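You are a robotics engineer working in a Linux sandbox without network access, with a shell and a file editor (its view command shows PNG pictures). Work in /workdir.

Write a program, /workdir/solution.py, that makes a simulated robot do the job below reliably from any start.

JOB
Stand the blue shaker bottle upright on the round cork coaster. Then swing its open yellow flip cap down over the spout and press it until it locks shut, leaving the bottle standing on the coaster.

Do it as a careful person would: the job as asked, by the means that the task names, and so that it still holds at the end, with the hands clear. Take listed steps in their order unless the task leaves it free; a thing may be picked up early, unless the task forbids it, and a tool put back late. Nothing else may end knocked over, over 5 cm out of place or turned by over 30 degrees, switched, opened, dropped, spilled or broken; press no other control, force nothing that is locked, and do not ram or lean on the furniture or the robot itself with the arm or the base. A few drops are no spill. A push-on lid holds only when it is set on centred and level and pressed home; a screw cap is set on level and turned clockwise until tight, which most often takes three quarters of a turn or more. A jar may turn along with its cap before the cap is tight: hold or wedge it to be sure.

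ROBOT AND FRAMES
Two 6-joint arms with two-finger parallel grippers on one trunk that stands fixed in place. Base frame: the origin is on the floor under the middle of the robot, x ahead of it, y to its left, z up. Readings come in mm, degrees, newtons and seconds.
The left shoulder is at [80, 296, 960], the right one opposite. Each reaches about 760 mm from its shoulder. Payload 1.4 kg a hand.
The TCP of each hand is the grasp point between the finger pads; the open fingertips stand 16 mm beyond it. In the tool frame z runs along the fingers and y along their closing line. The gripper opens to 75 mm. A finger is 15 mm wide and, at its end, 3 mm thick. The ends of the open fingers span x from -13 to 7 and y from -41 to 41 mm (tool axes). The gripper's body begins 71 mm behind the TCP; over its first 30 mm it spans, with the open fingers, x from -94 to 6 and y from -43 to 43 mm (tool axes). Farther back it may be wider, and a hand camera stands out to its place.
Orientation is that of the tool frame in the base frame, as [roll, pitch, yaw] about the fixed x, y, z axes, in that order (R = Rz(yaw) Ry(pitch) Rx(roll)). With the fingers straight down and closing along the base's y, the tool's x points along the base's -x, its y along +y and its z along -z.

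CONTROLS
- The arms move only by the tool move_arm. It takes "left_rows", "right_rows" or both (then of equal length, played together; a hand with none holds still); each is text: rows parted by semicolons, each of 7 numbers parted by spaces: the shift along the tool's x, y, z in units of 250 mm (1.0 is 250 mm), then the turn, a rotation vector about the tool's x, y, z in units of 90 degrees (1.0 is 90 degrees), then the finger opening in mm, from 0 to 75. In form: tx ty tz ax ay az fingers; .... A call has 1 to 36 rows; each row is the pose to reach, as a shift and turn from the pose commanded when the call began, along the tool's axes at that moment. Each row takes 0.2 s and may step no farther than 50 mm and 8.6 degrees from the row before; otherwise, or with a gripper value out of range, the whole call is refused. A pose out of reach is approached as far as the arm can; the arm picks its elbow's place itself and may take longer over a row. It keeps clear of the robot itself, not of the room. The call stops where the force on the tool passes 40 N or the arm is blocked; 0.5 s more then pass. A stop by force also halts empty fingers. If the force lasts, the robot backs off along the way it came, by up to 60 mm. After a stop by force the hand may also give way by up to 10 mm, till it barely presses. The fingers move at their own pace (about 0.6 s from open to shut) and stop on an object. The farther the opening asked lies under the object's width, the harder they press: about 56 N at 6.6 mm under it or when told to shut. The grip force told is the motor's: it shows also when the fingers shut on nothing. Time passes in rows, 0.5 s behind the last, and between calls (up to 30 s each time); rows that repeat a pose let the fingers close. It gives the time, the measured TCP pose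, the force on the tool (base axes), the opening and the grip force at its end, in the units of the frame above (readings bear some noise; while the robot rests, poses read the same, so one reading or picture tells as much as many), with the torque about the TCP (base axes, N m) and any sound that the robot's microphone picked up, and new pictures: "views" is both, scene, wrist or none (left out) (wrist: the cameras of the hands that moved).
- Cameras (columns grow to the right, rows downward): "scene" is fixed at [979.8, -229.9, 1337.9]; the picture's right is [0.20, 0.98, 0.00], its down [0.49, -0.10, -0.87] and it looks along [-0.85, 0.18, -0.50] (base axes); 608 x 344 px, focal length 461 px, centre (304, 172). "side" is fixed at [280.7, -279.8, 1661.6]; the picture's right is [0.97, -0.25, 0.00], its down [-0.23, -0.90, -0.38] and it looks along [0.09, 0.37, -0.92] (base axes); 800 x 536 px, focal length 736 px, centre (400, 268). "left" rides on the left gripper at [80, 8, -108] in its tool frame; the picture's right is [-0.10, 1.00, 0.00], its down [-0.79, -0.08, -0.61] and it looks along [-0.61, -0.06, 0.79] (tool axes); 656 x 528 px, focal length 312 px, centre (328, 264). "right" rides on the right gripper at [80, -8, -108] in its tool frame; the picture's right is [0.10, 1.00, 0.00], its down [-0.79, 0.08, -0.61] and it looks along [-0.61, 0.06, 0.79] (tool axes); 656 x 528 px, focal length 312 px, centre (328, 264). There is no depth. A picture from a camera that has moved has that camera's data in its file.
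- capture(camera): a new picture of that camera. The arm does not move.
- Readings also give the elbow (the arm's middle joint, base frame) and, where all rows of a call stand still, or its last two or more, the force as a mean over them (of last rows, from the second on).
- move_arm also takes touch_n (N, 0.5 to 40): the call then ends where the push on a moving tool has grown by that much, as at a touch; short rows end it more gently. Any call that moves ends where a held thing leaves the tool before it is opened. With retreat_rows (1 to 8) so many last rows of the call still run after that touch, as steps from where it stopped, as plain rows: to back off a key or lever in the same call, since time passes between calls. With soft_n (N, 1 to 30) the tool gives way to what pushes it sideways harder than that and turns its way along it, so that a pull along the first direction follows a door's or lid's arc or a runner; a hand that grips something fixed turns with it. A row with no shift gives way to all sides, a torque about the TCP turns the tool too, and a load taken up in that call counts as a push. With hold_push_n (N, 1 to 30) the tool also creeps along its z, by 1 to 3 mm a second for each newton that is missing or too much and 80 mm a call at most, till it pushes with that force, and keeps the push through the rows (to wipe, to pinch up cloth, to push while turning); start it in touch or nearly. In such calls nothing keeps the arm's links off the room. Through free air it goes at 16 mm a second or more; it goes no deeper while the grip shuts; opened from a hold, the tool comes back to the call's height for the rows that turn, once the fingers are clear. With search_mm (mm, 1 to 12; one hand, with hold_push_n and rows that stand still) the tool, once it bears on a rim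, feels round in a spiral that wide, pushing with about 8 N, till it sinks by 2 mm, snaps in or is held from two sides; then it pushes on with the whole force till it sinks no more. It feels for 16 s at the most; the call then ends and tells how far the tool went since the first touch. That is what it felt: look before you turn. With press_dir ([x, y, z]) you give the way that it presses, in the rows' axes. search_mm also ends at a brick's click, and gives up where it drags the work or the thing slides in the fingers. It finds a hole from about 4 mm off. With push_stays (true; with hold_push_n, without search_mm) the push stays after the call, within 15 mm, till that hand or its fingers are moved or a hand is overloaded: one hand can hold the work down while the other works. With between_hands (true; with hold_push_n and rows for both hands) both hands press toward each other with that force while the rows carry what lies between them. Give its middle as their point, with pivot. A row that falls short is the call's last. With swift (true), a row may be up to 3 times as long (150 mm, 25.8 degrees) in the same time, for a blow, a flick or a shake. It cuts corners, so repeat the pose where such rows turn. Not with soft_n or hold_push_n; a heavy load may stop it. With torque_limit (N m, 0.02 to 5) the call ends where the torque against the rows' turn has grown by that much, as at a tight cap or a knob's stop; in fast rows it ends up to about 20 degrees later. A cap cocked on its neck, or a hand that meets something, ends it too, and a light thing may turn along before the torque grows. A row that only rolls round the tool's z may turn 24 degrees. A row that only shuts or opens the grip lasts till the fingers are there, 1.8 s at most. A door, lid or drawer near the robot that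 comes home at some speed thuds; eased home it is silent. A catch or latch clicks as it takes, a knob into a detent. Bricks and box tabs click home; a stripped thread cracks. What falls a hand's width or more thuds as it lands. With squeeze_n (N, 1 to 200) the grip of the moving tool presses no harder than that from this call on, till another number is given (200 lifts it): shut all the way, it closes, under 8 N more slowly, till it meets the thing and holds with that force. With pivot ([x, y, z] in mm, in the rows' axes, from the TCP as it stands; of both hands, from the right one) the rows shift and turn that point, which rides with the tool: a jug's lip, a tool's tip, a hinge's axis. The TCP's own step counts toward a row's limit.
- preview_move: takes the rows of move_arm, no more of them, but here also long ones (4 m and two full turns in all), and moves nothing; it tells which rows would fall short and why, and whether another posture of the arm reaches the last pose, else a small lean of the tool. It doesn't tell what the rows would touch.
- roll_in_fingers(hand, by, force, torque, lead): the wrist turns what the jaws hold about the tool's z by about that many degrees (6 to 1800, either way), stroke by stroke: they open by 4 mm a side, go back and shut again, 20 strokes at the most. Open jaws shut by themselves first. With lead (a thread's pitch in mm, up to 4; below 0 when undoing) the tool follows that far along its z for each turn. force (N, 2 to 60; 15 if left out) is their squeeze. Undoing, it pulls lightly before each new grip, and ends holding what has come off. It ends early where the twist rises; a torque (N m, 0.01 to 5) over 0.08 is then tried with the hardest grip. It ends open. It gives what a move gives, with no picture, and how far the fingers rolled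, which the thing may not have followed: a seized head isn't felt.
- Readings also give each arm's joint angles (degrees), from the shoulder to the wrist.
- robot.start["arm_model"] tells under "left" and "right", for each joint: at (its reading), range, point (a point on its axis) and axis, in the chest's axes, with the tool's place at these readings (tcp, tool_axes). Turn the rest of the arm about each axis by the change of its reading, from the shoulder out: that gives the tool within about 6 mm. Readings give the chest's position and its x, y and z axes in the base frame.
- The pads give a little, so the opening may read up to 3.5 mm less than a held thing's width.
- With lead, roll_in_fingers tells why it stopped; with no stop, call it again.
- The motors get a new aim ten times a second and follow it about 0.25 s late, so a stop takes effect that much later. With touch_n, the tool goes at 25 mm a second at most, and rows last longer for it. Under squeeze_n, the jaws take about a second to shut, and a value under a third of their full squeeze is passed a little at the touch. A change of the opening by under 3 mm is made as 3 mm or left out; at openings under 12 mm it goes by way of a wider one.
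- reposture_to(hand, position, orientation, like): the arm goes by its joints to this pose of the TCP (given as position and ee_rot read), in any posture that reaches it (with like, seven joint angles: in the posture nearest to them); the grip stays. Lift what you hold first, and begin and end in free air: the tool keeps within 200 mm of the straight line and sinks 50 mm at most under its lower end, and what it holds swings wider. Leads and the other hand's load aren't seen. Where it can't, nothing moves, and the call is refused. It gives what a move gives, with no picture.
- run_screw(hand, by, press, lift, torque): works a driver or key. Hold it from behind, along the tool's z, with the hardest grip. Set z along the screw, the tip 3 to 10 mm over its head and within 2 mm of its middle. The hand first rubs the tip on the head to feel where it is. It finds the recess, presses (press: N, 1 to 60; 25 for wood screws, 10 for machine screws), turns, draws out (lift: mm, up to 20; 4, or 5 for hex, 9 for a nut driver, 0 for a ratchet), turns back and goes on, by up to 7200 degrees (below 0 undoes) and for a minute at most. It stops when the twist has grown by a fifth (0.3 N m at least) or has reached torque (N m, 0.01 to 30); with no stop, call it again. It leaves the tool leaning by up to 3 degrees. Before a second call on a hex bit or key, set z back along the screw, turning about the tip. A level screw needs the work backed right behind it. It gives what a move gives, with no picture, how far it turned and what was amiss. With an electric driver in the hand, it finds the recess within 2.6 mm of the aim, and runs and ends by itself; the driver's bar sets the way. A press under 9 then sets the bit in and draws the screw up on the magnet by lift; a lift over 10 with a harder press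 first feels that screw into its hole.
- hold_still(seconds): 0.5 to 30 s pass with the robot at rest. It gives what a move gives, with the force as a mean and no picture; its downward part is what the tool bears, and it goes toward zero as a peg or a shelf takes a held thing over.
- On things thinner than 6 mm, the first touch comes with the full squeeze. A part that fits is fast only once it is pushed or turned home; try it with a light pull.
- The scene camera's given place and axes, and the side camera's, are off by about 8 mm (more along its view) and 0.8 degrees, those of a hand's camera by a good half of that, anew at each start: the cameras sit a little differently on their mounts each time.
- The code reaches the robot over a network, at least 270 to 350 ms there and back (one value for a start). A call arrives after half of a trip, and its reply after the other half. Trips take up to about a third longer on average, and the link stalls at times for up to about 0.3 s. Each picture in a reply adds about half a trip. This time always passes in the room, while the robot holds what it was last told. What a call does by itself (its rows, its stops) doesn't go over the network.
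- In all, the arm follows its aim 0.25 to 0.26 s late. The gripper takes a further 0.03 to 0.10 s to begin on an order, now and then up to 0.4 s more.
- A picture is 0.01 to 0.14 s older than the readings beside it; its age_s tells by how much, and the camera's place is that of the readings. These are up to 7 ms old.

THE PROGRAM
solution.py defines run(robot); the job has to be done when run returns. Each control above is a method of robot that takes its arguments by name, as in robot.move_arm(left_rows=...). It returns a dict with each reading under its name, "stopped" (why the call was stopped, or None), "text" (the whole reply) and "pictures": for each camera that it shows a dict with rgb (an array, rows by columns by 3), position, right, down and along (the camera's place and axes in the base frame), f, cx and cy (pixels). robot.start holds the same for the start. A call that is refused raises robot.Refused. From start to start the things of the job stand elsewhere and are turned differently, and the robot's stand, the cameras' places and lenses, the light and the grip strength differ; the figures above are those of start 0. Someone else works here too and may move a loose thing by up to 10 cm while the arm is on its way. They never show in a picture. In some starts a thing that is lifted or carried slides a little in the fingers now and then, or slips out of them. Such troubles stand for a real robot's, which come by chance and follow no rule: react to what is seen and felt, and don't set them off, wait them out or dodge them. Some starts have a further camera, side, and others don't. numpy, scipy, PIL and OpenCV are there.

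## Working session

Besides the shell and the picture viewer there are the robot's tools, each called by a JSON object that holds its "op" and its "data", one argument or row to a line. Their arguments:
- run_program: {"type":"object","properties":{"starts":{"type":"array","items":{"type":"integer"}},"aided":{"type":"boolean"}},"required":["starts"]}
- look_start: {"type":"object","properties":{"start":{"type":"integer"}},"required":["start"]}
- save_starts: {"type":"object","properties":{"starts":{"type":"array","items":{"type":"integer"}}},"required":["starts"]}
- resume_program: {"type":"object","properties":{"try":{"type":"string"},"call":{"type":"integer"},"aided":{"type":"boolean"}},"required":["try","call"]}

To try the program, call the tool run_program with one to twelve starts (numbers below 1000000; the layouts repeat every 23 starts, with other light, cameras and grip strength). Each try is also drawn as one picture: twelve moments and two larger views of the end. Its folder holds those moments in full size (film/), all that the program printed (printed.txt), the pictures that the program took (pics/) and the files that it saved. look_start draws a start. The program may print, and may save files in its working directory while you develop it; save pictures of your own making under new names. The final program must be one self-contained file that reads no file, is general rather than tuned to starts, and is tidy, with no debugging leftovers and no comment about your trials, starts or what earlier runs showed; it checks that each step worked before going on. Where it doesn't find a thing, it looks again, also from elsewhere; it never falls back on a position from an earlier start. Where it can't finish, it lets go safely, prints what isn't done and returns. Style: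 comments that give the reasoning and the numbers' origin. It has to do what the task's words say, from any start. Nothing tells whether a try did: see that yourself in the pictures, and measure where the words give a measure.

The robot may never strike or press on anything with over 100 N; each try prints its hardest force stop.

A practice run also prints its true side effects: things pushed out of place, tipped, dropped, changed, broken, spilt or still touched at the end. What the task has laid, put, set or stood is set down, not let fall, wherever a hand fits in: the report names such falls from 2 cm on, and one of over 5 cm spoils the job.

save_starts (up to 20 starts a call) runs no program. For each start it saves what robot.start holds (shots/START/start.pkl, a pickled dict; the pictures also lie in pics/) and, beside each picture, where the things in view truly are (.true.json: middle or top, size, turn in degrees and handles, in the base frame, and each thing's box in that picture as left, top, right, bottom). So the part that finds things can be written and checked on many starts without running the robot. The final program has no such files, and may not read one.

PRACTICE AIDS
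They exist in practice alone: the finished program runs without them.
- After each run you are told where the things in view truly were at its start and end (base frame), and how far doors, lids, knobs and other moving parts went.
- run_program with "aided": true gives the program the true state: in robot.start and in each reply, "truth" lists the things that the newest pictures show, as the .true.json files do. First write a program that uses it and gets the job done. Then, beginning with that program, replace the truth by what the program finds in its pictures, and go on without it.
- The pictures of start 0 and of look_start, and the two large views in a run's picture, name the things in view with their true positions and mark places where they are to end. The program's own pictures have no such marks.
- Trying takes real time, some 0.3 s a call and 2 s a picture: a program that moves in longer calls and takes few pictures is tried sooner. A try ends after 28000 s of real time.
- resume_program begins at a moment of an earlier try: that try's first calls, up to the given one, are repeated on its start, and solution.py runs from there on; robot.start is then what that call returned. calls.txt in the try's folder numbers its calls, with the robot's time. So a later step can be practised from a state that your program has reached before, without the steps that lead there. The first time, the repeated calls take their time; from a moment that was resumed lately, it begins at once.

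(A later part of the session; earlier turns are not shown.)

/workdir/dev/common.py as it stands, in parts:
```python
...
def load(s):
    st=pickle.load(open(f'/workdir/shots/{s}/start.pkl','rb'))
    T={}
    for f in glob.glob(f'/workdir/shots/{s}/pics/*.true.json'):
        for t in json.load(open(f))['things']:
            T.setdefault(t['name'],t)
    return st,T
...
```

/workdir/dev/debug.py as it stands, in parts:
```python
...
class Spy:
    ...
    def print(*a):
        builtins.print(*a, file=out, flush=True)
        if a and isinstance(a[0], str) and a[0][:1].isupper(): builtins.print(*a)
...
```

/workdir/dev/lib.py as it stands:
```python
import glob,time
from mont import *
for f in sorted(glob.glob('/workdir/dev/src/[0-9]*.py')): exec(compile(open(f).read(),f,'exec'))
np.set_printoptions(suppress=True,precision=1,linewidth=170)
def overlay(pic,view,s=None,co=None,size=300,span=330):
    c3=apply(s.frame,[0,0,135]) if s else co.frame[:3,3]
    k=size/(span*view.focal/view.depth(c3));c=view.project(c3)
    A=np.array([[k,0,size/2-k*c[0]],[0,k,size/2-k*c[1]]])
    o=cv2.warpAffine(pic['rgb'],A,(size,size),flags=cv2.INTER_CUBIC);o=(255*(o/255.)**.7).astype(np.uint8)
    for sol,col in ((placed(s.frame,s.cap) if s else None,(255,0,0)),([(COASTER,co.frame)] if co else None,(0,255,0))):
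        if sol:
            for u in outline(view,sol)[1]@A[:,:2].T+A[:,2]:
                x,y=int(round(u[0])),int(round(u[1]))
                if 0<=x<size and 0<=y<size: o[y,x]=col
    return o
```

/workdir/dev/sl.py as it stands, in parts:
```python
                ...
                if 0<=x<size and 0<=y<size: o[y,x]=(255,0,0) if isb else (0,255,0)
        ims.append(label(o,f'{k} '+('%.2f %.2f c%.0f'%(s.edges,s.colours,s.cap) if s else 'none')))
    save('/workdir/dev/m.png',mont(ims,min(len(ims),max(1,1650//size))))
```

```bash
cd /workdir/runs && grep -v "find_\|calibrate" 014_start12/trace.txt | sed 's/ L\[[^]]*\]//' | cut -c1-150 | awk 'NR>20' | head -230
```

```text
#20 t50 r p[574.4 -39.1 930.7] F[ 3.2  1.9 -0.2] w40.2    B[564, -15, 789] tilt0 yaw29 cap120.1 C[330, 159, 708]
  = tip_error [ -0.5  -2.2 -21.4]
#22 t54 r p[573.7 -39.8 919.4] F[1.6 0.6 1.9] w40.2    B[564, -15, 789] tilt0 yaw29 cap120.1 C[330, 159, 708]
  = tip_error [ -1.   -1.5 -10.4]
#24 t57 r p[573.2 -39.4 913.9] F[ 0.9 -0.9  2.6] w40.2    B[564, -15, 789] tilt0 yaw29 cap120.1 C[330, 159, 708]
  = tip_error [-0.4 -1.5 -5.3]
#26 t63 r p[572.9 -39.  910.3] F[ 0.3 -0.5  2.2] w40.2    B[564, -15, 789] tilt0 yaw29 cap120.1 C[330, 159, 708]
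  = tip_error [-0.8 -1.6 -1.9]
#28 t69 r p[572.9 -38.3 910.2] F[-2.  -0.3  1.9] w22.6    B[564, -15, 789] tilt0 yaw29 cap120.2 C[330, 159, 708]
>> lift
#30 t72 r p[566.8 -41.6 912.3] F[-6.3 -1.3 -1.9] w22.6    B[552, -21, 791] tilt4 yaw29 cap120.3 C[330, 159, 708]
#31 t74 r p[570.8 -40.  919. ] F[ 1.   0.4 -2.6] w22.6    B[558, -19, 797] tilt3 yaw29 cap120.3 C[330, 159, 708]
#32 t76 r p[576.3 -38.6 935.1] F[ 5.7  1.1 -0.9] w22.6    B[568, -15, 812] tilt0 yaw29 cap120.4 C[330, 159, 708]
  = check_hang [ 1.4 -0.2  8.2] lean 0.8
>> carry 345
#34 t80 r p[531.5  -5.3 933.2] F[ 3.9  1.6 -2. ] w22.6    B[522, 14, 810] tilt0 yaw37 cap120.4 C[330, 159, 708]
#35 t83 r p[488.   31.6 938.7] F[ 8.3  3.1 -2.5] w22.6    B[476, 48, 815] tilt1 yaw46 cap120.5 C[330, 159, 708]
#36 t86 r p[437.   66.9 933. ] F[ 0.   0.8 -1.6] w22.6    B[421, 80, 809] tilt1 yaw55 cap120.5 C[330, 159, 708]
#37 t88 r p[393.2 105.5 941.4] F[-0.3  0.1 -1.4] w22.6    B[377, 117, 817] tilt1 yaw64 cap120.5 C[330, 159, 708]
#38 t91 r p[347.4 142.2 939.6] F[-2.1 -2.5 -0.9] w22.6    B[330, 150, 815] tilt1 yaw73 cap120.6 C[330, 159, 708]
  = check_hang [ 1.5 -0.1  8.6] lean 1.1
  = offset_in None
  = offset_while_held None
>> set_down [0. 0. 0.]
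#43 t99 r p[346.3 141.8 938.2] F[-4.3 -1.7 -2.1] w22.6    B[324, 151, 814] tilt0 yaw74 cap120.7 C[330, 159, 708]
#44 t100 r p[349.4 142.  935. ] F[-4.4 -3.2 -1.7] w22.6    B[327, 152, 811] tilt1 yaw74 cap120.7 C[330, 159, 708]
#45 t102 r p[352.5 142.5 931.7] F[-0.7  0.  -0.4] w22.6    B[331, 153, 807] tilt0 yaw74 cap120.8 C[330, 159, 708]
#46 t104 r p[351.1 139.5 925. ] F[-0.5 -0.2  0. ] w22.6    B[329, 150, 801] tilt0 yaw74 cap120.8 C[330, 159, 708]
#47 t106 r p[351.7 140.8 923.7] F[-3.1 -2.4 -1. ] w22.6    B[331, 151, 800] tilt0 yaw73 cap120.8 C[330, 159, 708]
#48 t107 r p[351.  140.5 920.2] F[ 0.3 -0.2  0. ] w22.6    B[330, 150, 796] tilt0 yaw73 cap120.8 C[330, 159, 708]
#49 t109 r p[351.1 140.8 919.2] F[1.7 0.9 2.1] w22.6    B[330, 151, 795] tilt0 yaw73 cap120.9 C[330, 159, 708]
#50 t110 r p[351.2 141.5 918.7] F[0.  0.5 2.6] w22.6    B[330, 152, 795] tilt0 yaw73 cap120.9 C[330, 159, 708]
  = offset_in None
  = offset_while_held None
>> release 120 55
#54 t117 r p[352.1 143.4 920.3] F[-0.1  0.5 -0.2] w39.4    B[328, 153, 796] tilt2 yaw73 cap121 C[330, 160, 708]
#55 t120 r p[351.3 139.9 935.9] F[-3.8 -3.8 -0.8] w39.4    B[331, 153, 795] tilt0 yaw73 cap121 C[330, 160, 708]
#56 t123 r p[ 360.7   21.2 1000.7] F[ 0.7  1.7 -2.3] w39.4    B[331, 153, 795] tilt0 yaw73 cap121 C[330, 160, 708]
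#57 t126 r p[ 231.8  -18.  1013.3] F[ 1.6  0.7 -2.4] w74.5    B[331, 153, 795] tilt0 yaw73 cap121 C[330, 160, 708]
  = offset_in f448 [-3.2 12.1 -0. ] err 4.5
  = offset_in f312 [-19.8  29.3  -0. ] err 6.8
  = offset_in f312 [-3.2  3.  -0. ] err 3.2
  = look_round [328.7 146.6 716.3] [327.3 152.7 704.1] off [-4.1 10.2 -0. ] cap 120
  = plan_carry ((120, 55), 345)
#62 t140 l p[ 254.7  325.2 1024.4] F[-1.  -2.1 -1.6] w74.9    B[331, 153, 795] tilt0 yaw73 cap121 C[330, 160, 708]
#63 t143 r p[ 358.9   10.4 1017.4] F[-8.3 -1.3 -3.8] w74.5    B[331, 153, 795] tilt0 yaw73 cap121 C[330, 160, 708]
  = plan_carry ((110, 55), 345)
>> grasp 110 55
#65 t152 r p[355.5 100.6 962.7] F[-3.2 -3.  -1.5] w39.4    B[331, 153, 795] tilt0 yaw73 cap121 C[330, 160, 708]
>> sink_round_spout 110 55
#67 t158 r p[349.2 143.2 951.3] F[-2.3 -3.  -0.8] w39.4    B[331, 153, 795] tilt0 yaw73 cap121 C[330, 160, 708]
#69 t161 r p[352.5 146.1 939.3] F[-0.2 -0.6  1.2] w39.4    B[331, 153, 795] tilt0 yaw73 cap121 C[330, 160, 708]
  = tip_error [ -1.6  -3.8 -22.5]
#71 t165 r p[350.3 145.1 918.4] F[0.  0.  2.9] w39.4    B[331, 153, 795] tilt0 yaw73 cap121 C[330, 160, 708]
  = tip_error [ 0.2 -2.3 -1.8]
#73 t171 r p[350.2 145.2 918.2] F[-1.9 -3.3  1.5] w22.2    B[331, 153, 795] tilt0 yaw73 cap121.1 C[330, 160, 708]
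>> lift
#75 t177 r p[345.7 139.3 920.9] F[-2.4 -2.4 -2.7] w22.2    B[322, 142, 797] tilt3 yaw73 cap121.2 C[330, 160, 708]
#76 t179 r p[349.9 142.1 927. ] F[ 0.9  0.4 -3.9] w22.2    B[329, 146, 802] tilt2 yaw73 cap121.3 C[330, 160, 708]
#77 t180 r p[351.8 145.4 941.6] F[ 1.1  0.  -3.4] w22.2    B[333, 154, 817] tilt0 yaw73 cap121.3 C[330, 160, 708]
  = check_hang [ 2.3 -0.2  6.7] lean 0.6
>> carry 345
#79 t183 r p[347.9 144.4 944.2] F[-0.9  0.4 -3.4] w22.2    B[329, 151, 819] tilt0 yaw75 cap121.3 C[330, 160, 708]
  = check_hang [ 2.3 -0.1  6.9] lean 0.2
  = offset_in None
  = offset_while_held None
>> set_down [0. 0. 0.]
#84 t190 r p[348.6 144.5 944.9] F[ 0.   0.  -2.8] w22.2    B[329, 152, 820] tilt0 yaw75 cap121.4 C[330, 160, 708]
#85 t192 r p[348.5 145.1 945.4] F[-2.3 -1.6 -3. ] w22.2    B[330, 153, 821] tilt0 yaw75 cap121.5 C[330, 160, 708]
#86 t194 r p[348.5 145.5 945.8] F[-0.3 -1.  -0.1] w22.2    B[329, 154, 821] tilt0 yaw75 cap121.5 C[330, 160, 708]
#87 t196 r p[347.5 144.  942.9] F[-3.1 -2.8 -1.6] w22.2    B[327, 152, 819] tilt0 yaw75 cap121.5 C[330, 160, 708]
#88 t197 r p[348.9 146.  941.8] F[ 0.5 -0.1  0.9] w22.2    B[330, 154, 818] tilt0 yaw75 cap121.5 C[330, 160, 708]
#89 t199 r p[347.4 144.4 934.9] F[-0.1 -0.1  0.1] w22.2    B[328, 152, 811] tilt0 yaw75 cap121.6 C[330, 160, 708]
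#90 t201 r p[349.3 145.  930.4] F[-0.6 -0.4  1.5] w22.2    B[328, 153, 806] tilt0 yaw75 cap121.6 C[330, 160, 708]
#91 t202 r p[347.9 144.1 925.8] F[0.2 0.8 0.4] w22.2    B[327, 151, 802] tilt0 yaw75 cap121.6 C[330, 160, 708]
#92 t204 r p[348.4 144.5 920.4] F[0.5 0.4 0.1] w22.2    B[329, 151, 796] tilt1 yaw75 cap121.6 C[330, 160, 708]
#93 t206 r p[350.5 146.3 919.5] F[-0.2  0.2  2. ] w22.2    B[331, 156, 795] tilt1 yaw75 cap121.7 C[330, 160, 708]
#94 t208 r p[349.7 147.2 919.4] F[1.  0.3 2.4] w22.2    B[331, 156, 795] tilt1 yaw75 cap121.7 C[330, 160, 708]
  = offset_in f448 [ 8.2  3.7 -0. ] err 5.0
  = offset_in None
  = offset_while_held [ 8.2  3.7 -0. ]
>> lift
#98 t214 r p[346.9 145.2 920. ] F[-0.4 -1.7 -2.5] w22.2    B[327, 151, 795] tilt1 yaw75 cap121.8 C[330, 160, 708]
#99 t216 r p[347.9 143.3 922.3] F[ 0.7  0.7 -3.2] w22.2    B[327, 148, 797] tilt2 yaw75 cap121.8 C[330, 160, 708]
#100 t218 r p[351.1 147.2 933.7] F[ 1.7  2.2 -3. ] w22.2    B[331, 155, 808] tilt0 yaw75 cap121.9 C[330, 160, 708]
#101 t219 r p[360.2 154.9 950.9] F[-4.3 -2.8 -0.9] w22.2    B[342, 167, 827] tilt2 yaw75 cap121.9 C[330, 160, 708]
#102 t221 r p[359.5 152.3 943.8] F[-3.8 -2.7 -1.9] w22.2    B[338, 160, 819] tilt1 yaw75 cap121.9 C[330, 160, 708]
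#103 t223 r p[360.5 152.6 940.8] F[-0.7  0.6 -0.3] w22.2    B[339, 160, 816] tilt1 yaw75 cap121.9 C[330, 160, 708]
#104 t224 r p[360.6 153.  936.3] F[0.  1.7 0.1] w22.2    B[340, 161, 812] tilt1 yaw75 cap122 C[330, 160, 708]
#105 t226 r p[360.5 151.6 930.6] F[0.  0.1 0. ] w22.2    B[339, 160, 806] tilt1 yaw75 cap122 C[330, 160, 708]
#106 t228 r p[361.7 153.2 926.7] F[0.  0.7 0.2] w22.2    B[341, 161, 802] tilt0 yaw75 cap122 C[330, 160, 708]
#107 t230 r p[360.2 151.4 920.5] F[-0.1  1.2  0.9] w22.2    B[339, 159, 796] tilt1 yaw75 cap122 C[330, 160, 708]
#108 t231 r p[360.4 153.2 919.4] F[-1.4 -0.8  1.9] w22.2    B[341, 161, 795] tilt0 yaw75 cap122.1 C[330, 160, 708]
#109 t233 r p[360.4 154.4 919.2] F[-0.8 -1.3  2.4] w22.2    B[341, 162, 795] tilt1 yaw75 cap122.1 C[330, 160, 708]
  = offset_in f448 [-10.3  -0.1  -0. ] err 4.8
  = offset_in f736 [-8.2 -3.5 -0. ] err 6.1
  = offset_while_held [-9.2 -1.5  0. ]
>> lift
#113 t239 r p[358.2 152.8 920.2] F[-2.6 -1.8 -4.5] w22.2    B[338, 159, 795] tilt1 yaw75 cap122.2 C[331, 160, 708]
#114 t241 r p[360.5 152.6 927.5] F[-3.2 -2.4 -3.8] w22.2    B[338, 159, 803] tilt1 yaw75 cap122.2 C[331, 160, 708]
#115 t242 r p[360.5 154.8 929.7] F[ 1.8  1.8 -3.1] w22.2    B[340, 161, 804] tilt1 yaw75 cap122.2 C[331, 160, 708]
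#116 t244 r p[361.7 155.4 940.3] F[ 3.2  3.8 -1. ] w22.2    B[343, 165, 815] tilt1 yaw75 cap122.3 C[331, 160, 708]
#117 t245 r p[356.  155.9 937.3] F[ 2.   2.4 -2.9] w22.2    B[338, 163, 812] tilt1 yaw76 cap122.3 C[331, 160, 708]
#118 t247 r p[354.1 156.8 936.4] F[ 0.6  0.7 -1.6] w22.2    B[336, 163, 811] tilt1 yaw76 cap122.3 C[331, 160, 708]
#119 t248 r p[354.3 157.2 936.3] F[-0.9 -1.1 -1.4] w22.2    B[336, 164, 812] tilt1 yaw75 cap122.3 C[331, 160, 708]
#120 t250 r p[355.2 157.8 932.8] F[-1.4 -2.  -1.1] w22.2    B[336, 164, 808] tilt1 yaw75 cap122.4 C[331, 160, 708]
#121 t252 r p[357.  159.2 932.6] F[0.7 0.2 0.3] w22.2    B[338, 167, 808] tilt1 yaw75 cap122.4 C[331, 160, 708]
#122 t254 r p[355.6 158.  926.8] F[-1.6 -2.8 -0.4] w22.2    B[337, 165, 802] tilt1 yaw76 cap122.4 C[331, 160, 708]
#123 t255 r p[354.8 157.4 922.9] F[-0.9 -3.2  0.7] w22.2    B[336, 164, 798] tilt1 yaw76 cap122.4 C[331, 160, 708]
#124 t257 r p[355.5 158.  919.5] F[-1.8 -2.2  1.4] w22.2    B[337, 165, 795] tilt1 yaw76 cap122.5 C[331, 160, 708]
#125 t259 r p[356.5 160.  919.3] F[-0.2 -0.8  1.1] w22.2    B[338, 168, 795] tilt1 yaw75 cap122.5 C[331, 160, 708]
#126 t260 r p[356.6 160.7 919. ] F[2.  1.3 2.4] w22.2    B[338, 170, 795] tilt1 yaw76 cap122.5 C[331, 160, 708]
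>> release 110 55
#127 t263 r p[357.6 161.9 920.8] F[ 1.2 -0.7  0.4] w40.2    B[338, 170, 795] tilt0 yaw76 cap122.6 C[331, 160, 708]
#128 t265 r p[352.7 154.5 923.3] F[-5.2 -4.8 -2.6] w40.2    B[338, 170, 795] tilt0 yaw76 cap122.6 C[331, 160, 708]
#129 t268 r p[ 350.6   33.8 1012.2] F[2.7 2.8 0.4] w40.2    B[338, 170, 795] tilt0 yaw76 cap122.6 C[331, 160, 708]
#130 t272 r p[ 224.6  -18.1 1013.7] F[ 0.3 -1.4 -2.6] w74.9    B[338, 170, 795] tilt0 yaw76 cap122.6 C[331, 160, 708]
  = offset_in f448 [-5.  -7.8 -0. ] err 4.5
  = offset_in f312 [ -8.7 -10.   -0. ] err 3.7
  = offset_in f312 [-9.1 -7.9 -0. ] err 3.9
  = look_round [334.3 167.3 713.1] [328.2 154.4 706.4] off [-8.1 -8.5 -0. ] cap 120
  = plan_carry ((120, 55), 345)
#135 t281 l p[ 256.1  325.3 1026.5] F[2.1 0.5 0.9] w74.9    B[338, 170, 795] tilt0 yaw76 cap122.6 C[331, 160, 708]
#136 t284 r p[ 372.9   33.7 1016.8] F[-7.3 -3.4 -3. ] w74.9    B[338, 170, 795] tilt0 yaw76 cap122.6 C[331, 160, 708]
  = plan_carry ((110, 55), 345)
>> grasp 110 55
#138 t292 r p[360.3 107.4 965.8] F[-5.1 -4.5 -0.7] w40.2    B[338, 170, 795] tilt0 yaw76 cap122.6 C[331, 160, 708]
>> sink_round_spout 110 55
#140 t298 r p[358.6 164.5 951.4] F[1.6 2.  0.8] w40.2    B[338, 170, 795] tilt0 yaw76 cap122.6 C[331, 160, 708]
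#142 t303 r p[357.9 163.5 938. ] F[-1.2 -0.3  1.5] w40.2    B[338, 170, 795] tilt0 yaw76 cap122.6 C[331, 160, 708]
  = tip_error [  0.3  -2.3 -21. ]
#144 t309 r p[358.3 163.3 918.8] F[-2.2 -3.7  0.3] w40.2    B[338, 170, 795] tilt0 yaw76 cap122.6 C[331, 160, 708]
  = tip_error [ 0.4 -2.1 -2.3]
#146 t314 r p[358.7 163.2 918.7] F[-3.3 -3.6  0.9] w22.2    B[339, 170, 795] tilt0 yaw76 cap122.7 C[331, 160, 708]
>> lift
#148 t320 r p[355.9 158.5 920.7] F[ 1.3  1.1 -2.4] w22.2    B[332, 162, 796] tilt2 yaw76 cap122.8 C[331, 160, 708]
#149 t322 r p[358.5 160.  929.9] F[ 0.4  0.3 -3.1] w22.2    B[337, 163, 805] tilt2 yaw75 cap122.8 C[331, 160, 708]
#150 t324 r p[360.6 163.7 941.3] F[ 2.   1.9 -2. ] w22.2    B[341, 169, 816] tilt1 yaw75 cap122.9 C[331, 160, 708]
  = check_hang [ 2.6 -0.2  6.6] lean 0.5
>> carry 345
#152 t327 r p[347.6 146.4 942.3] F[ 5.   3.8 -0.6] w22.2    B[328, 155, 817] tilt1 yaw75 cap122.9 C[331, 160, 708]
  = check_hang [ 2.5 -0.1  7. ] lean 0.7
  = offset_in f448 [ 8.9  7.6 -0. ] err 4.8
  = offset_in None
  = offset_while_held [ 8.9  7.6 -0. ]
>> set_down [ 8.9  7.6 -0. ]
#157 t335 r p[357.1 155.8 954.6] F[-7.2 -7.3 -3. ] w22.2    B[338, 167, 830] tilt2 yaw75 cap123 C[331, 160, 708]
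#158 t336 r p[358.  156.3 950.2] F[-3.  -2.  -1.9] w22.2    B[336, 164, 826] tilt1 yaw75 cap123.1 C[331, 160, 708]
#159 t338 r p[359.  157.4 948.5] F[0.5 0.5 1.3] w22.2    B[338, 166, 824] tilt0 yaw75 cap123.1 C[331, 160, 708]
#160 t340 r p[357.2 155.  939.7] F[2.4 1.6 0.7] w22.2    B[336, 162, 815] tilt1 yaw75 cap123.1 C[331, 160, 708]
#161 t341 r p[357.6 155.8 938.9] F[-0.3 -1.7  0.4] w22.2    B[337, 163, 815] tilt0 yaw75 cap123.1 C[331, 160, 708]
#162 t343 r p[359.1 156.1 934. ] F[1.3 1.3 0.7] w22.2    B[338, 164, 809] tilt1 yaw75 cap123.2 C[331, 160, 708]
#163 t345 r p[357.4 154.7 927.6] F[ 0.   0.3 -0.1] w22.2    B[337, 161, 803] tilt1 yaw75 cap123.2 C[331, 160, 708]
#164 t346 r p[359.3 156.4 924.5] F[-0.9 -0.3  0.6] w22.2    B[340, 164, 800] tilt1 yaw75 cap123.2 C[331, 160, 708]
#165 t348 r p[358.5 156.9 919.5] F[-3.6 -4.1 -0.8] w22.2    B[338, 165, 795] tilt0 yaw75 cap123.2 C[331, 160, 708]
#166 t350 r p[358.9 157.1 919.3] F[-2.4 -2.9  1.9] w22.2    B[338, 165, 795] tilt0 yaw75 cap123.3 C[331, 160, 708]
#167 t352 r p[358.6 157.5 919. ] F[ 0.5 -0.9  1.3] w22.2    B[338, 166, 795] tilt0 yaw75 cap123.3 C[331, 161, 708]
  = offset_in f736 [-5.2 -7.2 -0. ] err 5.8
  = offset_in f312 [-9.2 -4.9 -0. ] err 3.8
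  = offset_while_held [-7.6 -6.6 -0. ]
>> lift
#171 t357 r p[356.2 155.1 919.9] F[-3.8 -3.  -1.3] w22.2    B[334, 161, 796] tilt1 yaw75 cap123.4 C[331, 161, 708]
#172 t359 r p[357.7 155.8 925. ] F[-0.9 -1.6 -2.3] w22.2    B[336, 161, 800] tilt1 yaw76 cap123.4 C[331, 161, 708]
#173 t360 r p[359.1 157.2 928.4] F[ 0.1  1.6 -3.4] w22.2    B[338, 164, 803] tilt1 yaw75 cap123.4 C[331, 161, 708]
#174 t362 r p[360.1 158.5 936.1] F[-0.6  0.1 -2.6] w22.2    B[340, 167, 811] tilt1 yaw75 cap123.5 C[331, 161, 708]
#175 t363 r p[354.4 154.3 938.3] F[ 3.7  3.3 -1.5] w22.2    B[336, 161, 813] tilt0 yaw75 cap123.5 C[331, 161, 708]
#176 t365 r p[352.7 153.4 936.7] F[ 1.6  1.  -0.4] w22.2    B[333, 159, 812] tilt1 yaw75 cap123.5 C[331, 161, 708]
#177 t367 r p[353.7 155.  937.1] F[ 2.2  0.7 -0.4] w22.2    B[336, 162, 812] tilt1 yaw75 cap123.5 C[331, 161, 708]
#178 t369 r p[353.8 154.4 933.6] F[ 1.2  2.  -1.1] w22.2    B[335, 162, 809] tilt1 yaw75 cap123.6 C[331, 161, 708]
#179 t370 r p[352.  154.7 928.6] F[-1.9 -3.3 -1. ] w22.2    B[333, 160, 804] tilt1 yaw75 cap123.6 C[331, 161, 708]
#180 t372 r p[353.6 155.7 925.5] F[-0.4  0.9  0.5] w22.2    B[335, 162, 801] tilt1 yaw75 cap123.6 C[331, 161, 708]
#181 t374 r p[354.3 155.5 922.2] F[-4.1 -4.  -0.5] w22.2    B[335, 162, 798] tilt1 yaw75 cap123.7 C[331, 161, 708]
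#182 t376 r p[353.4 156.1 919.7] F[ 1.7 -0.5  0.8] w22.2    B[335, 162, 795] tilt1 yaw75 cap123.7 C[331, 161, 708]
#183 t377 r p[354.5 155.6 919.4] F[-1.1 -1.1  2. ] w22.2    B[335, 164, 795] tilt1 yaw75 cap123.7 C[331, 161, 708]
#184 t379 r p[354.8 156.7 919.1] F[-0.4 -0.8  3. ] w22.2    B[335, 166, 795] tilt1 yaw76 cap123.7 C[331, 161, 708]
  = offset_in f736 [-5.3 -9.6 -0. ] err 6.0
  = offset_while_held [-5.3 -9.6  0. ]
>> lift
#188 t385 r p[353.4 155.4 919.7] F[-2.2 -2.6 -1.1] w22.2    B[333, 163, 795] tilt0 yaw76 cap123.8 C[331, 161, 708]
#189 t387 r p[352.7 153.1 922. ] F[-1.8 -2.4 -2.8] w22.2    B[331, 157, 797] tilt2 yaw75 cap123.9 C[331, 161, 708]
#190 t389 r p[354.  155.8 930.4] F[ 2.4  2.  -3.3] w22.2    B[334, 162, 805] tilt1 yaw76 cap123.9 C[331, 161, 708]
#191 t390 r p[349.9 148.7 933. ] F[ 4.2  3.8 -1.8] w22.2    B[329, 156, 808] tilt1 yaw76 cap123.9 C[331, 161, 708]
#192 t392 r p[348.6 147.4 929.8] F[ 3.4  3.4 -1.9] w22.2    B[328, 155, 805] tilt1 yaw76 cap124 C[331, 161, 708]
#193 t394 r p[347.  145.8 926.6] F[ 1.6  2.  -1.4] w22.2    B[326, 152, 802] tilt1 yaw76 cap124 C[331, 161, 708]
#194 t396 r p[348.4 145.7 927.2] F[-2.6 -1.  -0.8] w22.2    B[328, 153, 803] tilt1 yaw76 cap124 C[331, 161, 708]
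#195 t397 r p[349.5 146.7 924.9] F[-2.2 -2.  -0.3] w22.2    B[330, 154, 801] tilt1 yaw76 cap124 C[331, 161, 708]
#196 t399 r p[349.3 147.  921.8] F[-2.2 -1.8 -0.7] w22.2    B[330, 153, 798] tilt1 yaw76 cap124.1 C[331, 161, 708]
#197 t401 r p[350.5 147.7 919.8] F[0.  0.9 1.4] w22.2    B[331, 155, 795] tilt1 yaw76 cap124.1 C[331, 161, 708]
#198 t402 r p[350.5 148.7 919.3] F[1.  0.9 2.2] w22.2    B[331, 157, 795] tilt1 yaw76 cap124.1 C[331, 161, 708]
#199 t404 r p[350.3 149.1 919.3] F[4.1 4.9 3.7] w22.2    B[331, 158, 795] tilt1 yaw76 cap124.1 C[331, 161, 708]
>> release 110 55
#200 t407 r p[350.7 150.7 920.5] F[-0.5  0.3  0.2] w40.2    B[332, 158, 795] tilt0 yaw76 cap124.2 C[331, 161, 708]
#201 t409 r p[344.3 143.7 922.6] F[ 0.2 -1.1 -2.7] w40.2    B[331, 158, 795] tilt0 yaw76 cap124.2 C[331, 161, 708]
#202 t413 r p[ 343.    20.9 1015.7] F[0.7 2.5 0. ] w40.2    B[332, 158, 795] tilt0 yaw75 cap124.2 C[331, 161, 708]
#203 t416 r p[ 227.1  -20.6 1011.2] F[ 0.3 -2.6 -3.2] w74.9    B[332, 158, 795] tilt0 yaw75 cap124.2 C[331, 161, 708]
  = offset_in f448 [-4.9  6.  -0. ] err 4.7
  = offset_in f312 [-9.   4.1 -0. ] err 3.6
  = offset_in f312 [-3.6  2.9 -0. ] err 3.2
  = look_round [330.3 154.2 713. ] [327.9 154.8 705.6] off [-5.7  3.7 -0. ] cap 123
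>> swing_cap
#208 t427 r p[ 211.3   79.2 1012.6] F[ 0.8 -4.4 -2.1] w0.0    B[332, 158, 795] tilt0 yaw75 cap124.2 C[331, 161, 708]
#210 t435 r p[228.5 179.  963.7] F[-0.1 -2.1  0.4] w0.0    B[332, 158, 795] tilt0 yaw75 cap124.2 C[331, 161, 708]
#212 t440 r p[263.5 173.4 956.1] F[-0.4 -0.1 -0.2] w0.0    B[332, 158, 795] tilt0 yaw75 cap115.3 C[331, 161, 708]
#213 t443 r p[284.6 166.7 967.6] F[-0.7 -1.8 -2.4] w0.0    B[332, 158, 795] tilt0 yaw75 cap95.1 C[331, 161, 708]
#214 t445 r p[304.9 160.7 971.8] F[0.1 1.2 0. ] w0.0    B[333, 158, 795] tilt0 yaw75 cap73.2 C[331, 161, 708]
#215 t448 r p[324.  160.3 974.1] F[0.7 3.2 1.1] w0.0    B[332, 158, 795] tilt0 yaw75 cap57.1 C[331, 161, 708]
#216 t450 r p[334.1 155.5 957.4] F[-0.5 -0.6  2.1] w0.0    B[333, 158, 795] tilt0 yaw75 cap34.1 C[331, 161, 708]
#217 t453 r p[340.3 154.2 939.2] F[-0.9  0.   2.7] w0.0    B[333, 158, 795] tilt0 yaw75 cap7.9 C[331, 161, 708]
#218 t455 r p[314.7 136.9 969.1] F[ 2.   2.1 -0.8] w0.0    B[332, 158, 795] tilt0 yaw75 cap7.9 C[331, 161, 708]
>> press_cap
  = plan_press (73.5380986584349, 30)
#220 t460 r p[333.  133.3 991.2] F[0.2 1.1 0.1] w0.0    B[332, 158, 795] tilt0 yaw75 cap7.9 C[331, 161, 708]
#222 t464 r p[347.8 149.1 951.4] F[-2.7 -3.9 -1.2] w0.0    B[332, 158, 795] tilt0 yaw75 cap7.9 C[331, 161, 708]
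#224 t467 r p[350.  155.  943.5] F[4.5 6.6 2.2] w0.0    B[332, 158, 795] tilt0 yaw75 cap7.9 C[331, 161, 708]
#225 t469 r p[352.  155.6 941.7] F[2.5 3.6 3.2] w0.0    B[333, 159, 795] tilt1 yaw75 cap6.8 C[331, 161, 708]
#226 t470 r p[350.2 153.5 941.5] F[ 0.1 -0.1  1.8] w0.0    B[333, 158, 795] tilt0 yaw75 cap7 C[331, 161, 708]
#227 t472 r p[350.8 154.5 940.6] F[3.  3.6 4.2] w0.0    B[333, 158, 795] tilt0 yaw75 cap6.3 C[331, 161, 708]
#228 t474 r p[350.5 154.1 940.1] F[0.4 1.1 3.5] w0.0    B[333, 158, 795] tilt0 yaw75 cap6.1 C[331, 161, 708]
#229 t476 r p[350.2 153.6 939.9] F[2.6 4.3 5.4] w0.0    B[333, 158, 795] tilt0 yaw75 cap5.8 C[331, 161, 708]
#230 t477 r p[350.3 153.3 938.7] F[-0.9 -1.   5.3] w0.0    B[333, 158, 795] tilt0 yaw75 cap5.2 C[331, 161, 708]
#231 t479 r p[349.3 152.3 939.1] F[-2.7 -4.   3.3] w0.0    B[332, 157, 795] tilt0 yaw75 cap5.8 C[331, 161, 708]
#232 t481 r p[348.5 151.1 934.3] F[-2.5 -2.4  3.3] w0.0  heard: click  B[332, 157, 795] tilt0 yaw75 cap-0 C[330, 161, 708]
#233 t482 r p[346.8 149.3 935. ] F[-6.6 -8.3  0.6] w0.0    B[331, 156, 795] tilt1 yaw75 cap-0 C[330, 161, 708]
  = tip_error [1.4 3.4 6.1]
#234 t484 r p[348.7 149.6 935.4] F[-0.4 -0.6  3.3] w0.0    B[331, 156, 795] tilt0 yaw75 cap-0 C[330, 161, 708]
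  = tip_error [-0.3  2.7  5.7]
#235 t486 r p[346.4 148.7 936. ] F[-1.2 -2.8  2.2] w0.0    B[330, 155, 795] tilt1 yaw75 cap-0 C[330, 161, 708]
  = tip_error [1.8 4.2 5.1]
#236 t488 r p[347.7 150.4 936.5] F[ 0.1  1.1 -0.2] w0.0    B[330, 156, 795] tilt0 yaw75 cap-0 C[330, 161, 708]
  = tip_error [0.8 2.1 4.6]
```

View /workdir/runs/014_start9/film.png

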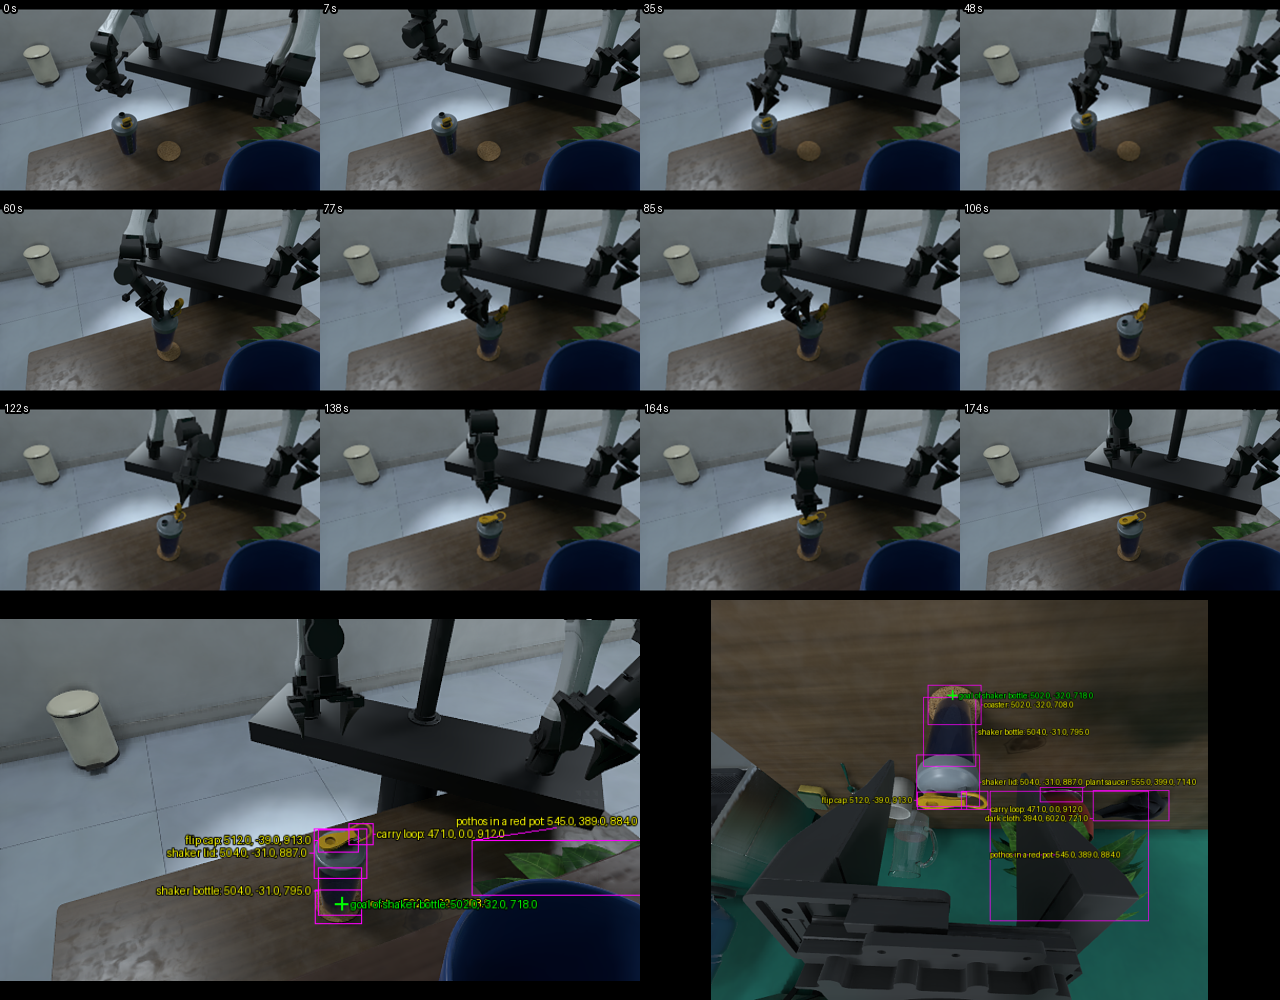

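```bash
cd /workdir/dev && cat > t15.py <<'E'
import pickle,glob,sys
import numpy as np
for d in sorted(sum([glob.glob(f'/workdir/runs/{a}*') for a in sys.argv[1:]],[])):
    L=pickle.load(open(d+'/log.pkl','rb')); last=None; out=[]
    for e in L:
        if e[0].startswith('find'): continue
        t=e[3].get('truth')
        if not t: continue
        T={x['name']:x for x in (t['things'] if isinstance(t,dict) else t)}
        for n in T:
            if 'pothos' in n:
                c=tuple(T[n]['centre'])
                if c!=last: out.append((e[1],e[0],c, e[3]['left_position']))
                last=c
    print(d[-12:],out)
E
python3 t15.py 014 011; python3 - <<'E'
import pickle
for s in (9,0,3):
    st=pickle.load(open(f'/workdir/shots/{s}/start.pkl','rb')); print(s,st['left_position'],st['left_ee_rot'],st['right_position'])
E
cat /workdir/shots/9/pics/*left*.true.json | head -c 1500
```

```text
s/011_start1 [(1, 'move_arm', (547.0, 389.0, 884.0), [238.4, 329.7, 1039.0])]
/011_start15 [(1, 'move_arm', (547.0, 389.0, 884.0), [239.7, 330.3, 1037.4])]
s/011_start3 [(1, 'move_arm', (476.0, 460.0, 884.0), [240.1, 332.1, 1040.4])]
s/011_start4 [(1, 'move_arm', (547.0, 389.0, 884.0), [241.6, 330.3, 1037.1])]
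s/011_start6 [(1, 'move_arm', (476.0, 460.0, 884.0), [239.6, 331.0, 1036.0])]
s/011_start7 [(1, 'move_arm', (476.0, 460.0, 884.0), [241.7, 331.9, 1038.3])]
/014_start10 [(1, 'move_arm', (547.0, 389.0, 884.0), [255.1, 324.8, 1023.3])]
/014_start11 [(1, 'move_arm', (547.0, 389.0, 884.0), [254.3, 325.6, 1022.4])]
/014_start12 [(1, 'move_arm', (476.0, 460.0, 884.0), [256.8, 326.4, 1026.5])]
/014_start13 [(1, 'move_arm', (582.0, 425.0, 884.0), [254.6, 325.5, 1022.8])]
/014_start16 [(1, 'move_arm', (512.0, 425.0, 884.0), [255.0, 325.6, 1021.6])]
/014_start17 [(1, 'move_arm', (512.0, 425.0, 884.0), [254.2, 326.0, 1022.8])]
/014_start18 [(1, 'move_arm', (512.0, 425.0, 884.0), [254.9, 325.7, 1022.4])]
/014_start19 [(1, 'move_arm', (512.0, 425.0, 884.0), [254.6, 325.5, 1023.5])]
/014_start22 [(1, 'move_arm', (547.0, 460.0, 884.0), [254.6, 325.3, 1022.3])]
/014_start38 [(1, 'move_arm', (547.0, 389.0, 884.0), [254.4, 326.1, 1023.7])]
s/014_start9 [(1, 'move_arm', (545.0, 389.0, 884.0), [256.2, 325.6, 1023.6])]
9 [308.3, 300.1, 884.6] [179.6, 0.7, 179.5] [398.5, -299.9, 883.9]
0 [389.8, 223.8, 886.4] [179.8, 0.7, -180.0] [397.5, -302.7, 884.5]
3 [388.3, 221.4, 885.7] [-179.5, 0.2, 180.0] [396.4, -302.9, 884.2]
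{"time_s": 0.0, "things": [{"name": "shaker bottle", "centre": [559.0, -194.0, 789.0], "size": [87.0, 87.0, 168.0], "yaw": -41.0, "tilt": 0, "foot_top_z": [705.0, 873.0], "box": [0, 358, 55, 460]}, {"name": "coaster", "centre": [502.0, -33.0, 708.0], "size": [100.0, 100.0, 6.0], "yaw": 0.0, "tilt": 0, "foot_top_z": [705.0, 711.0], "box": [66, 306, 147, 359]}, {"name": "flip cap", "centre": [590.0, -159.0, 930.0], "handles": [[600.0, -147.0, 956.0]], "moves": "turns", "axis": [-0.76, 0.65, 0.0], "pivot": [576.0, -176.0, 901.0], "now": 120.0, "shut_open": [0.0, 140.0]}, {"name": "shaker lid", "centre": [559.0, -194.0, 881.0], "size": [97.0, 97.0, 50.0], "yaw": -41.0, "tilt": 0, "foot_top_z": [856.0, 906.0]}, {"name": "carry loop", "centre": [589.0, -160.0, 907.0], "moves": "turns", "axis": [-0.76, 0.65, 0.0], "pivot": [576.0, -176.0, 901.0], "now": 80.0, "shut_open": [0.0, 95.0]}, {"name": "pothos in a red pot", "centre": [547.0, 389.0, 884.0], "size": [391.0, 365.0, 343.0], "yaw": -45.0, "tilt": 0, "foot_top_z": [713.0, 1056.0], "box": [284, 299, 656, 528]}, {"name": "first walnut drawer", "centre": [175.0, 223.0, 622.0], "handles": [[56.0, 104.0, 639.0]], "moves": "slides", "axis": [-0.71, -0.71, 0.0], "now": 0.0, "shut_open": [0.0, 270.0]}, {"name": "plant saucer", "centre": [555.0, 400.0, 714.0], "size": [156.0, 152.0, 18.0], "yaw": -45.0, "tilt": 0, "foot_top_z": [705.0, 723.0], "box": [372, 290, 412, 345]}, {"name": "second walnut drawer", "centre": [610.0, -213.0, 622.0]
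```

```bash
cd /workdir/runs && for s in 9 10 11 13 16 17 18 19 22 38; do echo == $s; grep -B1 "offset_while_held\|>> release\|look_round\|>> swing\|>> press\|Back" 014_start$s/trace.txt | grep -v "find_\|offset_in\|^--" | sed 's/ L\[[^]]*\]//;s/ p\[.*w[0-9.]* //' | cut -c1-130; done
```

```text
== 9
  = look_round [ 560.5 -194.4  718.2] [505.7 -36.8 715. ] off [-60.3 162.3   0. ] cap 121
  = offset_while_held [-2.4 19.8 -0. ]
  = offset_while_held [ 0.2 -0.3 -0. ]
>> release 120 55
  = look_round [505.5 -35.6 732.7] [506.6 -31.9 725.7] off [-1.5  1.8 -0. ] cap 120
>> swing_cap
>> press_cap
  = look_round [509.7 -32.  727.8] [506.1 -31.6 724.3] off [-2.7  1.1  0. ] cap -0
== 10
  = look_round [ 655. -115.  731.] [370.1  84.7 716.5] off [-289.9  202.1    0. ] cap 120
  = offset_while_held None
  = offset_while_held None
>> release 120 55
  = look_round [360.7  89.  710.4] [377.1  86.3 713.7] off [  6.6 -13.2   0. ] cap 122
  = offset_while_held [ -5.9 -18.2  -0. ]
  = offset_while_held None
>> release 120 55
  = look_round [372.4  81.6 710.8] [377.8  86.9 713.9] off [-3.  -3.6  0. ] cap 122
>> swing_cap
>> press_cap
  = look_round [373.5  81.  710.2] [377.7  87.1 714. ] off [-3.6 -4.   0. ] cap 3
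== 11
  = look_round [ 596.5 -207.1  706.4] [486.3   6.7 700.3] off [-113.6  218.     0. ] cap 119
  = offset_while_held [ 2.3 11.2  0. ]
  = offset_while_held [ 1.2 -3.2 -0. ]
>> release 120 55
  = look_round [489.1   9.6 715.9] [487.9   9.4 712.8] off [-0.8  0.   0. ] cap 120
>> swing_cap
>> press_cap
  = look_round [486.4   9.  715.3] [487.1   9.7 712.5] off [1.  0.6 0. ] cap 1
== 13
  = look_round [ 634.3 -108.4  699.6] [460.1 -81.8 692.6] off [-172.2   23.9    0. ] cap 120
  = offset_while_held [ -6.3 -10.3   0. ]
  = offset_while_held [-4.4 -5.7  0. ]
  = offset_while_held [ 7.5 -8.  -0. ]
#63 t112 r   B[466, -94, 796] tilt3 yaw-151 cap121.3 C[461, -88, 708]
>> release -120 55
  = look_round [468.4 -86.8 697.8] [469.4 -88.4 682.3] off [-8.7  4.9  0. ] cap 120
>> swing_cap
>> press_cap
  = look_round [468.3 -89.3 699.1] [470.3 -87.6 681.6] off [-7.2  5.1  0. ] cap 2
== 16
  = look_round [636.9 -87.  700.5] [404.3 -51.  692.5] off [-230.6   33.     0. ] cap 120
  = offset_while_held [4.3 3.2 0. ]
  = offset_while_held [-5.1 -3.   0. ]
>> release 130 55
  = look_round [411.1 -51.4 704.9] [406.1 -52.6 699.8] off [-4.7 -1.4  0. ] cap 121
>> swing_cap
>> press_cap
  = look_round [412.3 -47.7 702.3] [406.  -51.9 699.1] off [-5.8 -4.1  0. ] cap 1
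== 17
  = look_round [ 485.4 -145.9  714.8] [355.   85.5 711.5] off [-133.9  236.2    0. ] cap 118
  = offset_while_held [-4.5  6.1  0. ]
  = offset_while_held [  6.6 -10.6   0. ]
  = offset_while_held [ 1.6  0.3 -0. ]
>> release -90 55
  = look_round [353.9  88.2 717.7] [353.   91.1 711. ] off [ 0.9 -0.9  0. ] cap 120
>> swing_cap
>> press_cap
  = look_round [353.9  86.2 718.4] [353.3  90.9 711.1] off [ 2. -1.  0.] cap 1
== 18
  = look_round [554.7 -31.8 720. ] [466.9  66.5 712.4] off [-90.3 100.3   0. ] cap 120
  = offset_while_held [-4.2  3.7  0. ]
  = offset_while_held [-3.9 -2.8 -0. ]
>> release -120 55
  = look_round [465.3  69.7 724.1] [465.7  66.  715.9] off [-0.2 -4.6  0. ] cap 121
>> swing_cap
>> press_cap
  = look_round [466.6  69.5 723.2] [465.7  65.7 715.6] off [-1.2 -4.6  0. ] cap 2
== 19
  = look_round [651.9 -71.7 702.4] [404.7 -39.6 703.3] off [-246.9   32.     0. ] cap 120
  = offset_while_held [-11.3  13.5   0. ]
  = offset_while_held [-6.4 -4.9  0. ]
  = offset_while_held [ 3.5 -6.4 -0. ]
#69 t124 r   B[405, -39, 797] tilt4 yaw-147 cap121.2 C[403, -38, 708]
>> release -90 55
  = look_round [409.9 -41.4 701.6] [404.4 -38.7 705. ] off [-5.8  4.8  0. ] cap 121
>> swing_cap
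>> press_cap
  = look_round [412.5 -44.  710.4] [404.9 -38.5 705.8] off [-6.9  5.1  0. ] cap 1
== 22
  = look_round [597.6 -94.2 712.4] [456.5 172.1 708.4] off [-145.1  269.2    0. ] cap 121
  = offset_while_held [ 1.5 20.1  0. ]
  = offset_while_held [-1.2 -9.4 -0. ]
  = offset_while_held [-3.5 -1.3 -0. ]
>> release 90 55
  = look_round [459.4 171.3 725.2] [454.5 174.8 719.4] off [-5.9  2.1  0. ] cap 121
>> swing_cap
>> press_cap
  = look_round [461.8 170.3 723.7] [456.1 174.3 719.1] off [-6.4  2.6  0. ] cap -1
== 38
  = look_round [ 613.  -158.6  700.9] [416.2  86.4 701.3] off [-200.2  241.5   -0. ] cap 120
  = offset_while_held [-15.9  42.2   0. ]
  = offset_while_held [-0.7  3.  -0. ]
  = offset_while_held [-2.1 -1.4  0. ]
>> release 10 40
  = look_round [418.3  97.9 714.4] [410.9  93.5 707.2] off [-7.3 -4.5  0. ] cap 121
>> swing_cap
>> press_cap
  = look_round [418.6 100.4 714. ] [409.   99.3 706.1] off [-7.7 -6.5  0. ] cap 2
```

```bash
cd /workdir/dev && sed -i "s/(s.edges,s.colours,s.cap) if s/(s.edges,s.colours,-1 if s.cap is None else s.cap) if s/" sl.py && sed -n '/^#38 /,/>> set_down/p;/^#50 /,/>> release/p' ../runs/014_start12/trace.txt | cut -c1-140 | head -40;  sed -n '/>> carry/,/>> release/p' ../runs/014_start10/trace.txt | grep -v '^#' | cut -c1-140 | head -60
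```

```text
#38 t91 r p[347.4 142.2 939.6] F[-2.1 -2.5 -0.9] w22.6    B[330, 150, 815] tilt1 yaw73 L[328, 151, 907] cap120.6 C[330, 159, 708]
   70 find_bottle [328.8 152.2 736. ] yaw -15 lean 1.1 cap 119.3 q 0.67 0.89
  = check_hang [ 1.5 -0.1  8.6] lean 1.1
   74 find_bottle [327.9 137.3 735.8] yaw -16 lean 3.6 cap 121.0 q 0.59 0.70
   75 find_bottle [320.7 142.2 724.2] yaw -17 lean 3.0 cap -1.0 q 0.61 0.66
   76 find_bottle [316.8 157.2 733. ] yaw -17 lean 0.5 cap 122.0 q 0.76 0.85
   77 find_bottle [320.7 154.3 734.3] yaw -14 lean 1.3 cap -1.0 q 0.65 0.81
   78 find_coaster none
  = offset_in None
   79 find_bottle [331.7 139.5 728.1] yaw -13 lean 0.5 cap 118.8 q 0.59 0.72
   80 find_bottle [337.3 117.1 727.9] yaw -20 lean 6.1 cap -1.0 q 0.60 0.87
  = offset_while_held None
>> set_down [0. 0. 0.]
#50 t110 r p[351.2 141.5 918.7] F[0.  0.5 2.6] w22.6    B[330, 152, 795] tilt0 yaw73 L[330, 152, 887] cap120.9 C[330, 159, 708]
   92 find_bottle [338.8 145.8 716.8] yaw -17 lean 0.4 cap 120.3 q 0.61 0.76
   93 find_bottle [294.5 148.4 672.1] yaw -15 lean 5.7 cap -1.0 q 0.64 0.70
   94 find_bottle [318.1 159.5 707.5] yaw -16 lean 0.8 cap 121.2 q 0.83 0.85
   95 find_bottle [317.  161.4 715.9] yaw -13 lean 1.5 cap -1.0 q 0.70 0.80
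   96 find_coaster none
  = offset_in None
   97 find_bottle [329.9 140.8 706.8] yaw -13 lean 1.2 cap 118.3 q 0.59 0.73
   98 find_bottle none
  = offset_while_held None
>> release 120 55
>> carry 330
   53 find_bottle [366.3  79.6 721.5] yaw -30 lean 0.6 cap 120.1 q 0.77 0.91
  = check_hang [ 0.3 -0.   8.6] lean 0.6
   57 find_bottle none
   58 find_bottle none
   59 find_bottle [358.4  86.2 732.1] yaw -30 lean 1.4 cap 120.4 q 0.79 0.83
   60 find_bottle none
   61 find_coaster none
  = offset_in None
   62 find_bottle none
   63 find_bottle none
  = offset_while_held None
>> set_down [0. 0. 0.]
   75 find_bottle none
   76 find_bottle none
   77 find_bottle [358.2  93.2 708.3] yaw -28 lean 2.7 cap 121.8 q 0.79 0.85
   78 find_bottle none
   79 find_coaster none
  = offset_in None
   80 find_bottle none
   81 find_bottle [377.8  87.7 717.6] yaw -29 lean 4.3 cap -1.0 q 0.59 0.66
  = offset_while_held None
>> release 120 55
>> carry 330
   130 find_bottle [380.9  90.2 730.8] yaw -30 lean 0.7 cap 120.3 q 0.79 0.91
  = check_hang [ 1.4 -0.1  7.3] lean 0.7
   134 find_bottle none
   135 find_bottle none
   136 find_bottle [369.5 101.2 741.5] yaw -31 lean 3.4 cap 121.9 q 0.80 0.85
   137 find_bottle none
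   138 find_coaster none
  = offset_in None
   139 find_bottle [390.6  95.4 747.8] yaw -27 lean 4.2 cap 119.1 q 0.63 0.52
   140 find_bottle [391.7  94.  745.9] yaw -35 lean 4.6 cap -1.0 q 0.67 0.66
   141 find_coaster [385.8  75.8 715.6] yaw 0 lean 0.0 cap 0.0 q 0.73 0.96
  = offset_in f312 [ -5.9 -18.2  -0. ] err 4.5
  = offset_while_held [ -5.9 -18.2  -0. ]
>> set_down [ -5.9 -18.2  -0. ]
   156 find_bottle none
   157 find_bottle none
   158 find_bottle [370.   84.4 703.2] yaw -29 lean 3.0 cap 122.4 q 0.76 0.84
   159 find_bottle [372.4  74.9 677. ] yaw -30 lean 2.8 cap -1.0 q 0.68 0.68
   160 find_coaster none
  = offset_in None
   161 find_bottle [392.6  79.9 721.1] yaw -28 lean 4.8 cap 119.2 q 0.62 0.48
   162 find_bottle none
  = offset_while_held None
>> release 120 55
```

```bash
cd /workdir/dev && python3 sl.py 014_start12 74,76,79,92,94,97 420 && cp m.png m1.png && python3 sl.py 014_start10 57,59,62,75,77,80 420 && python3 -c "
import cv2,numpy as np
a=cv2.imread('m1.png');b=cv2.imread('m.png');cv2.imwrite('m.png',np.vstack([a,b]))"
```

```text
(no output)
```

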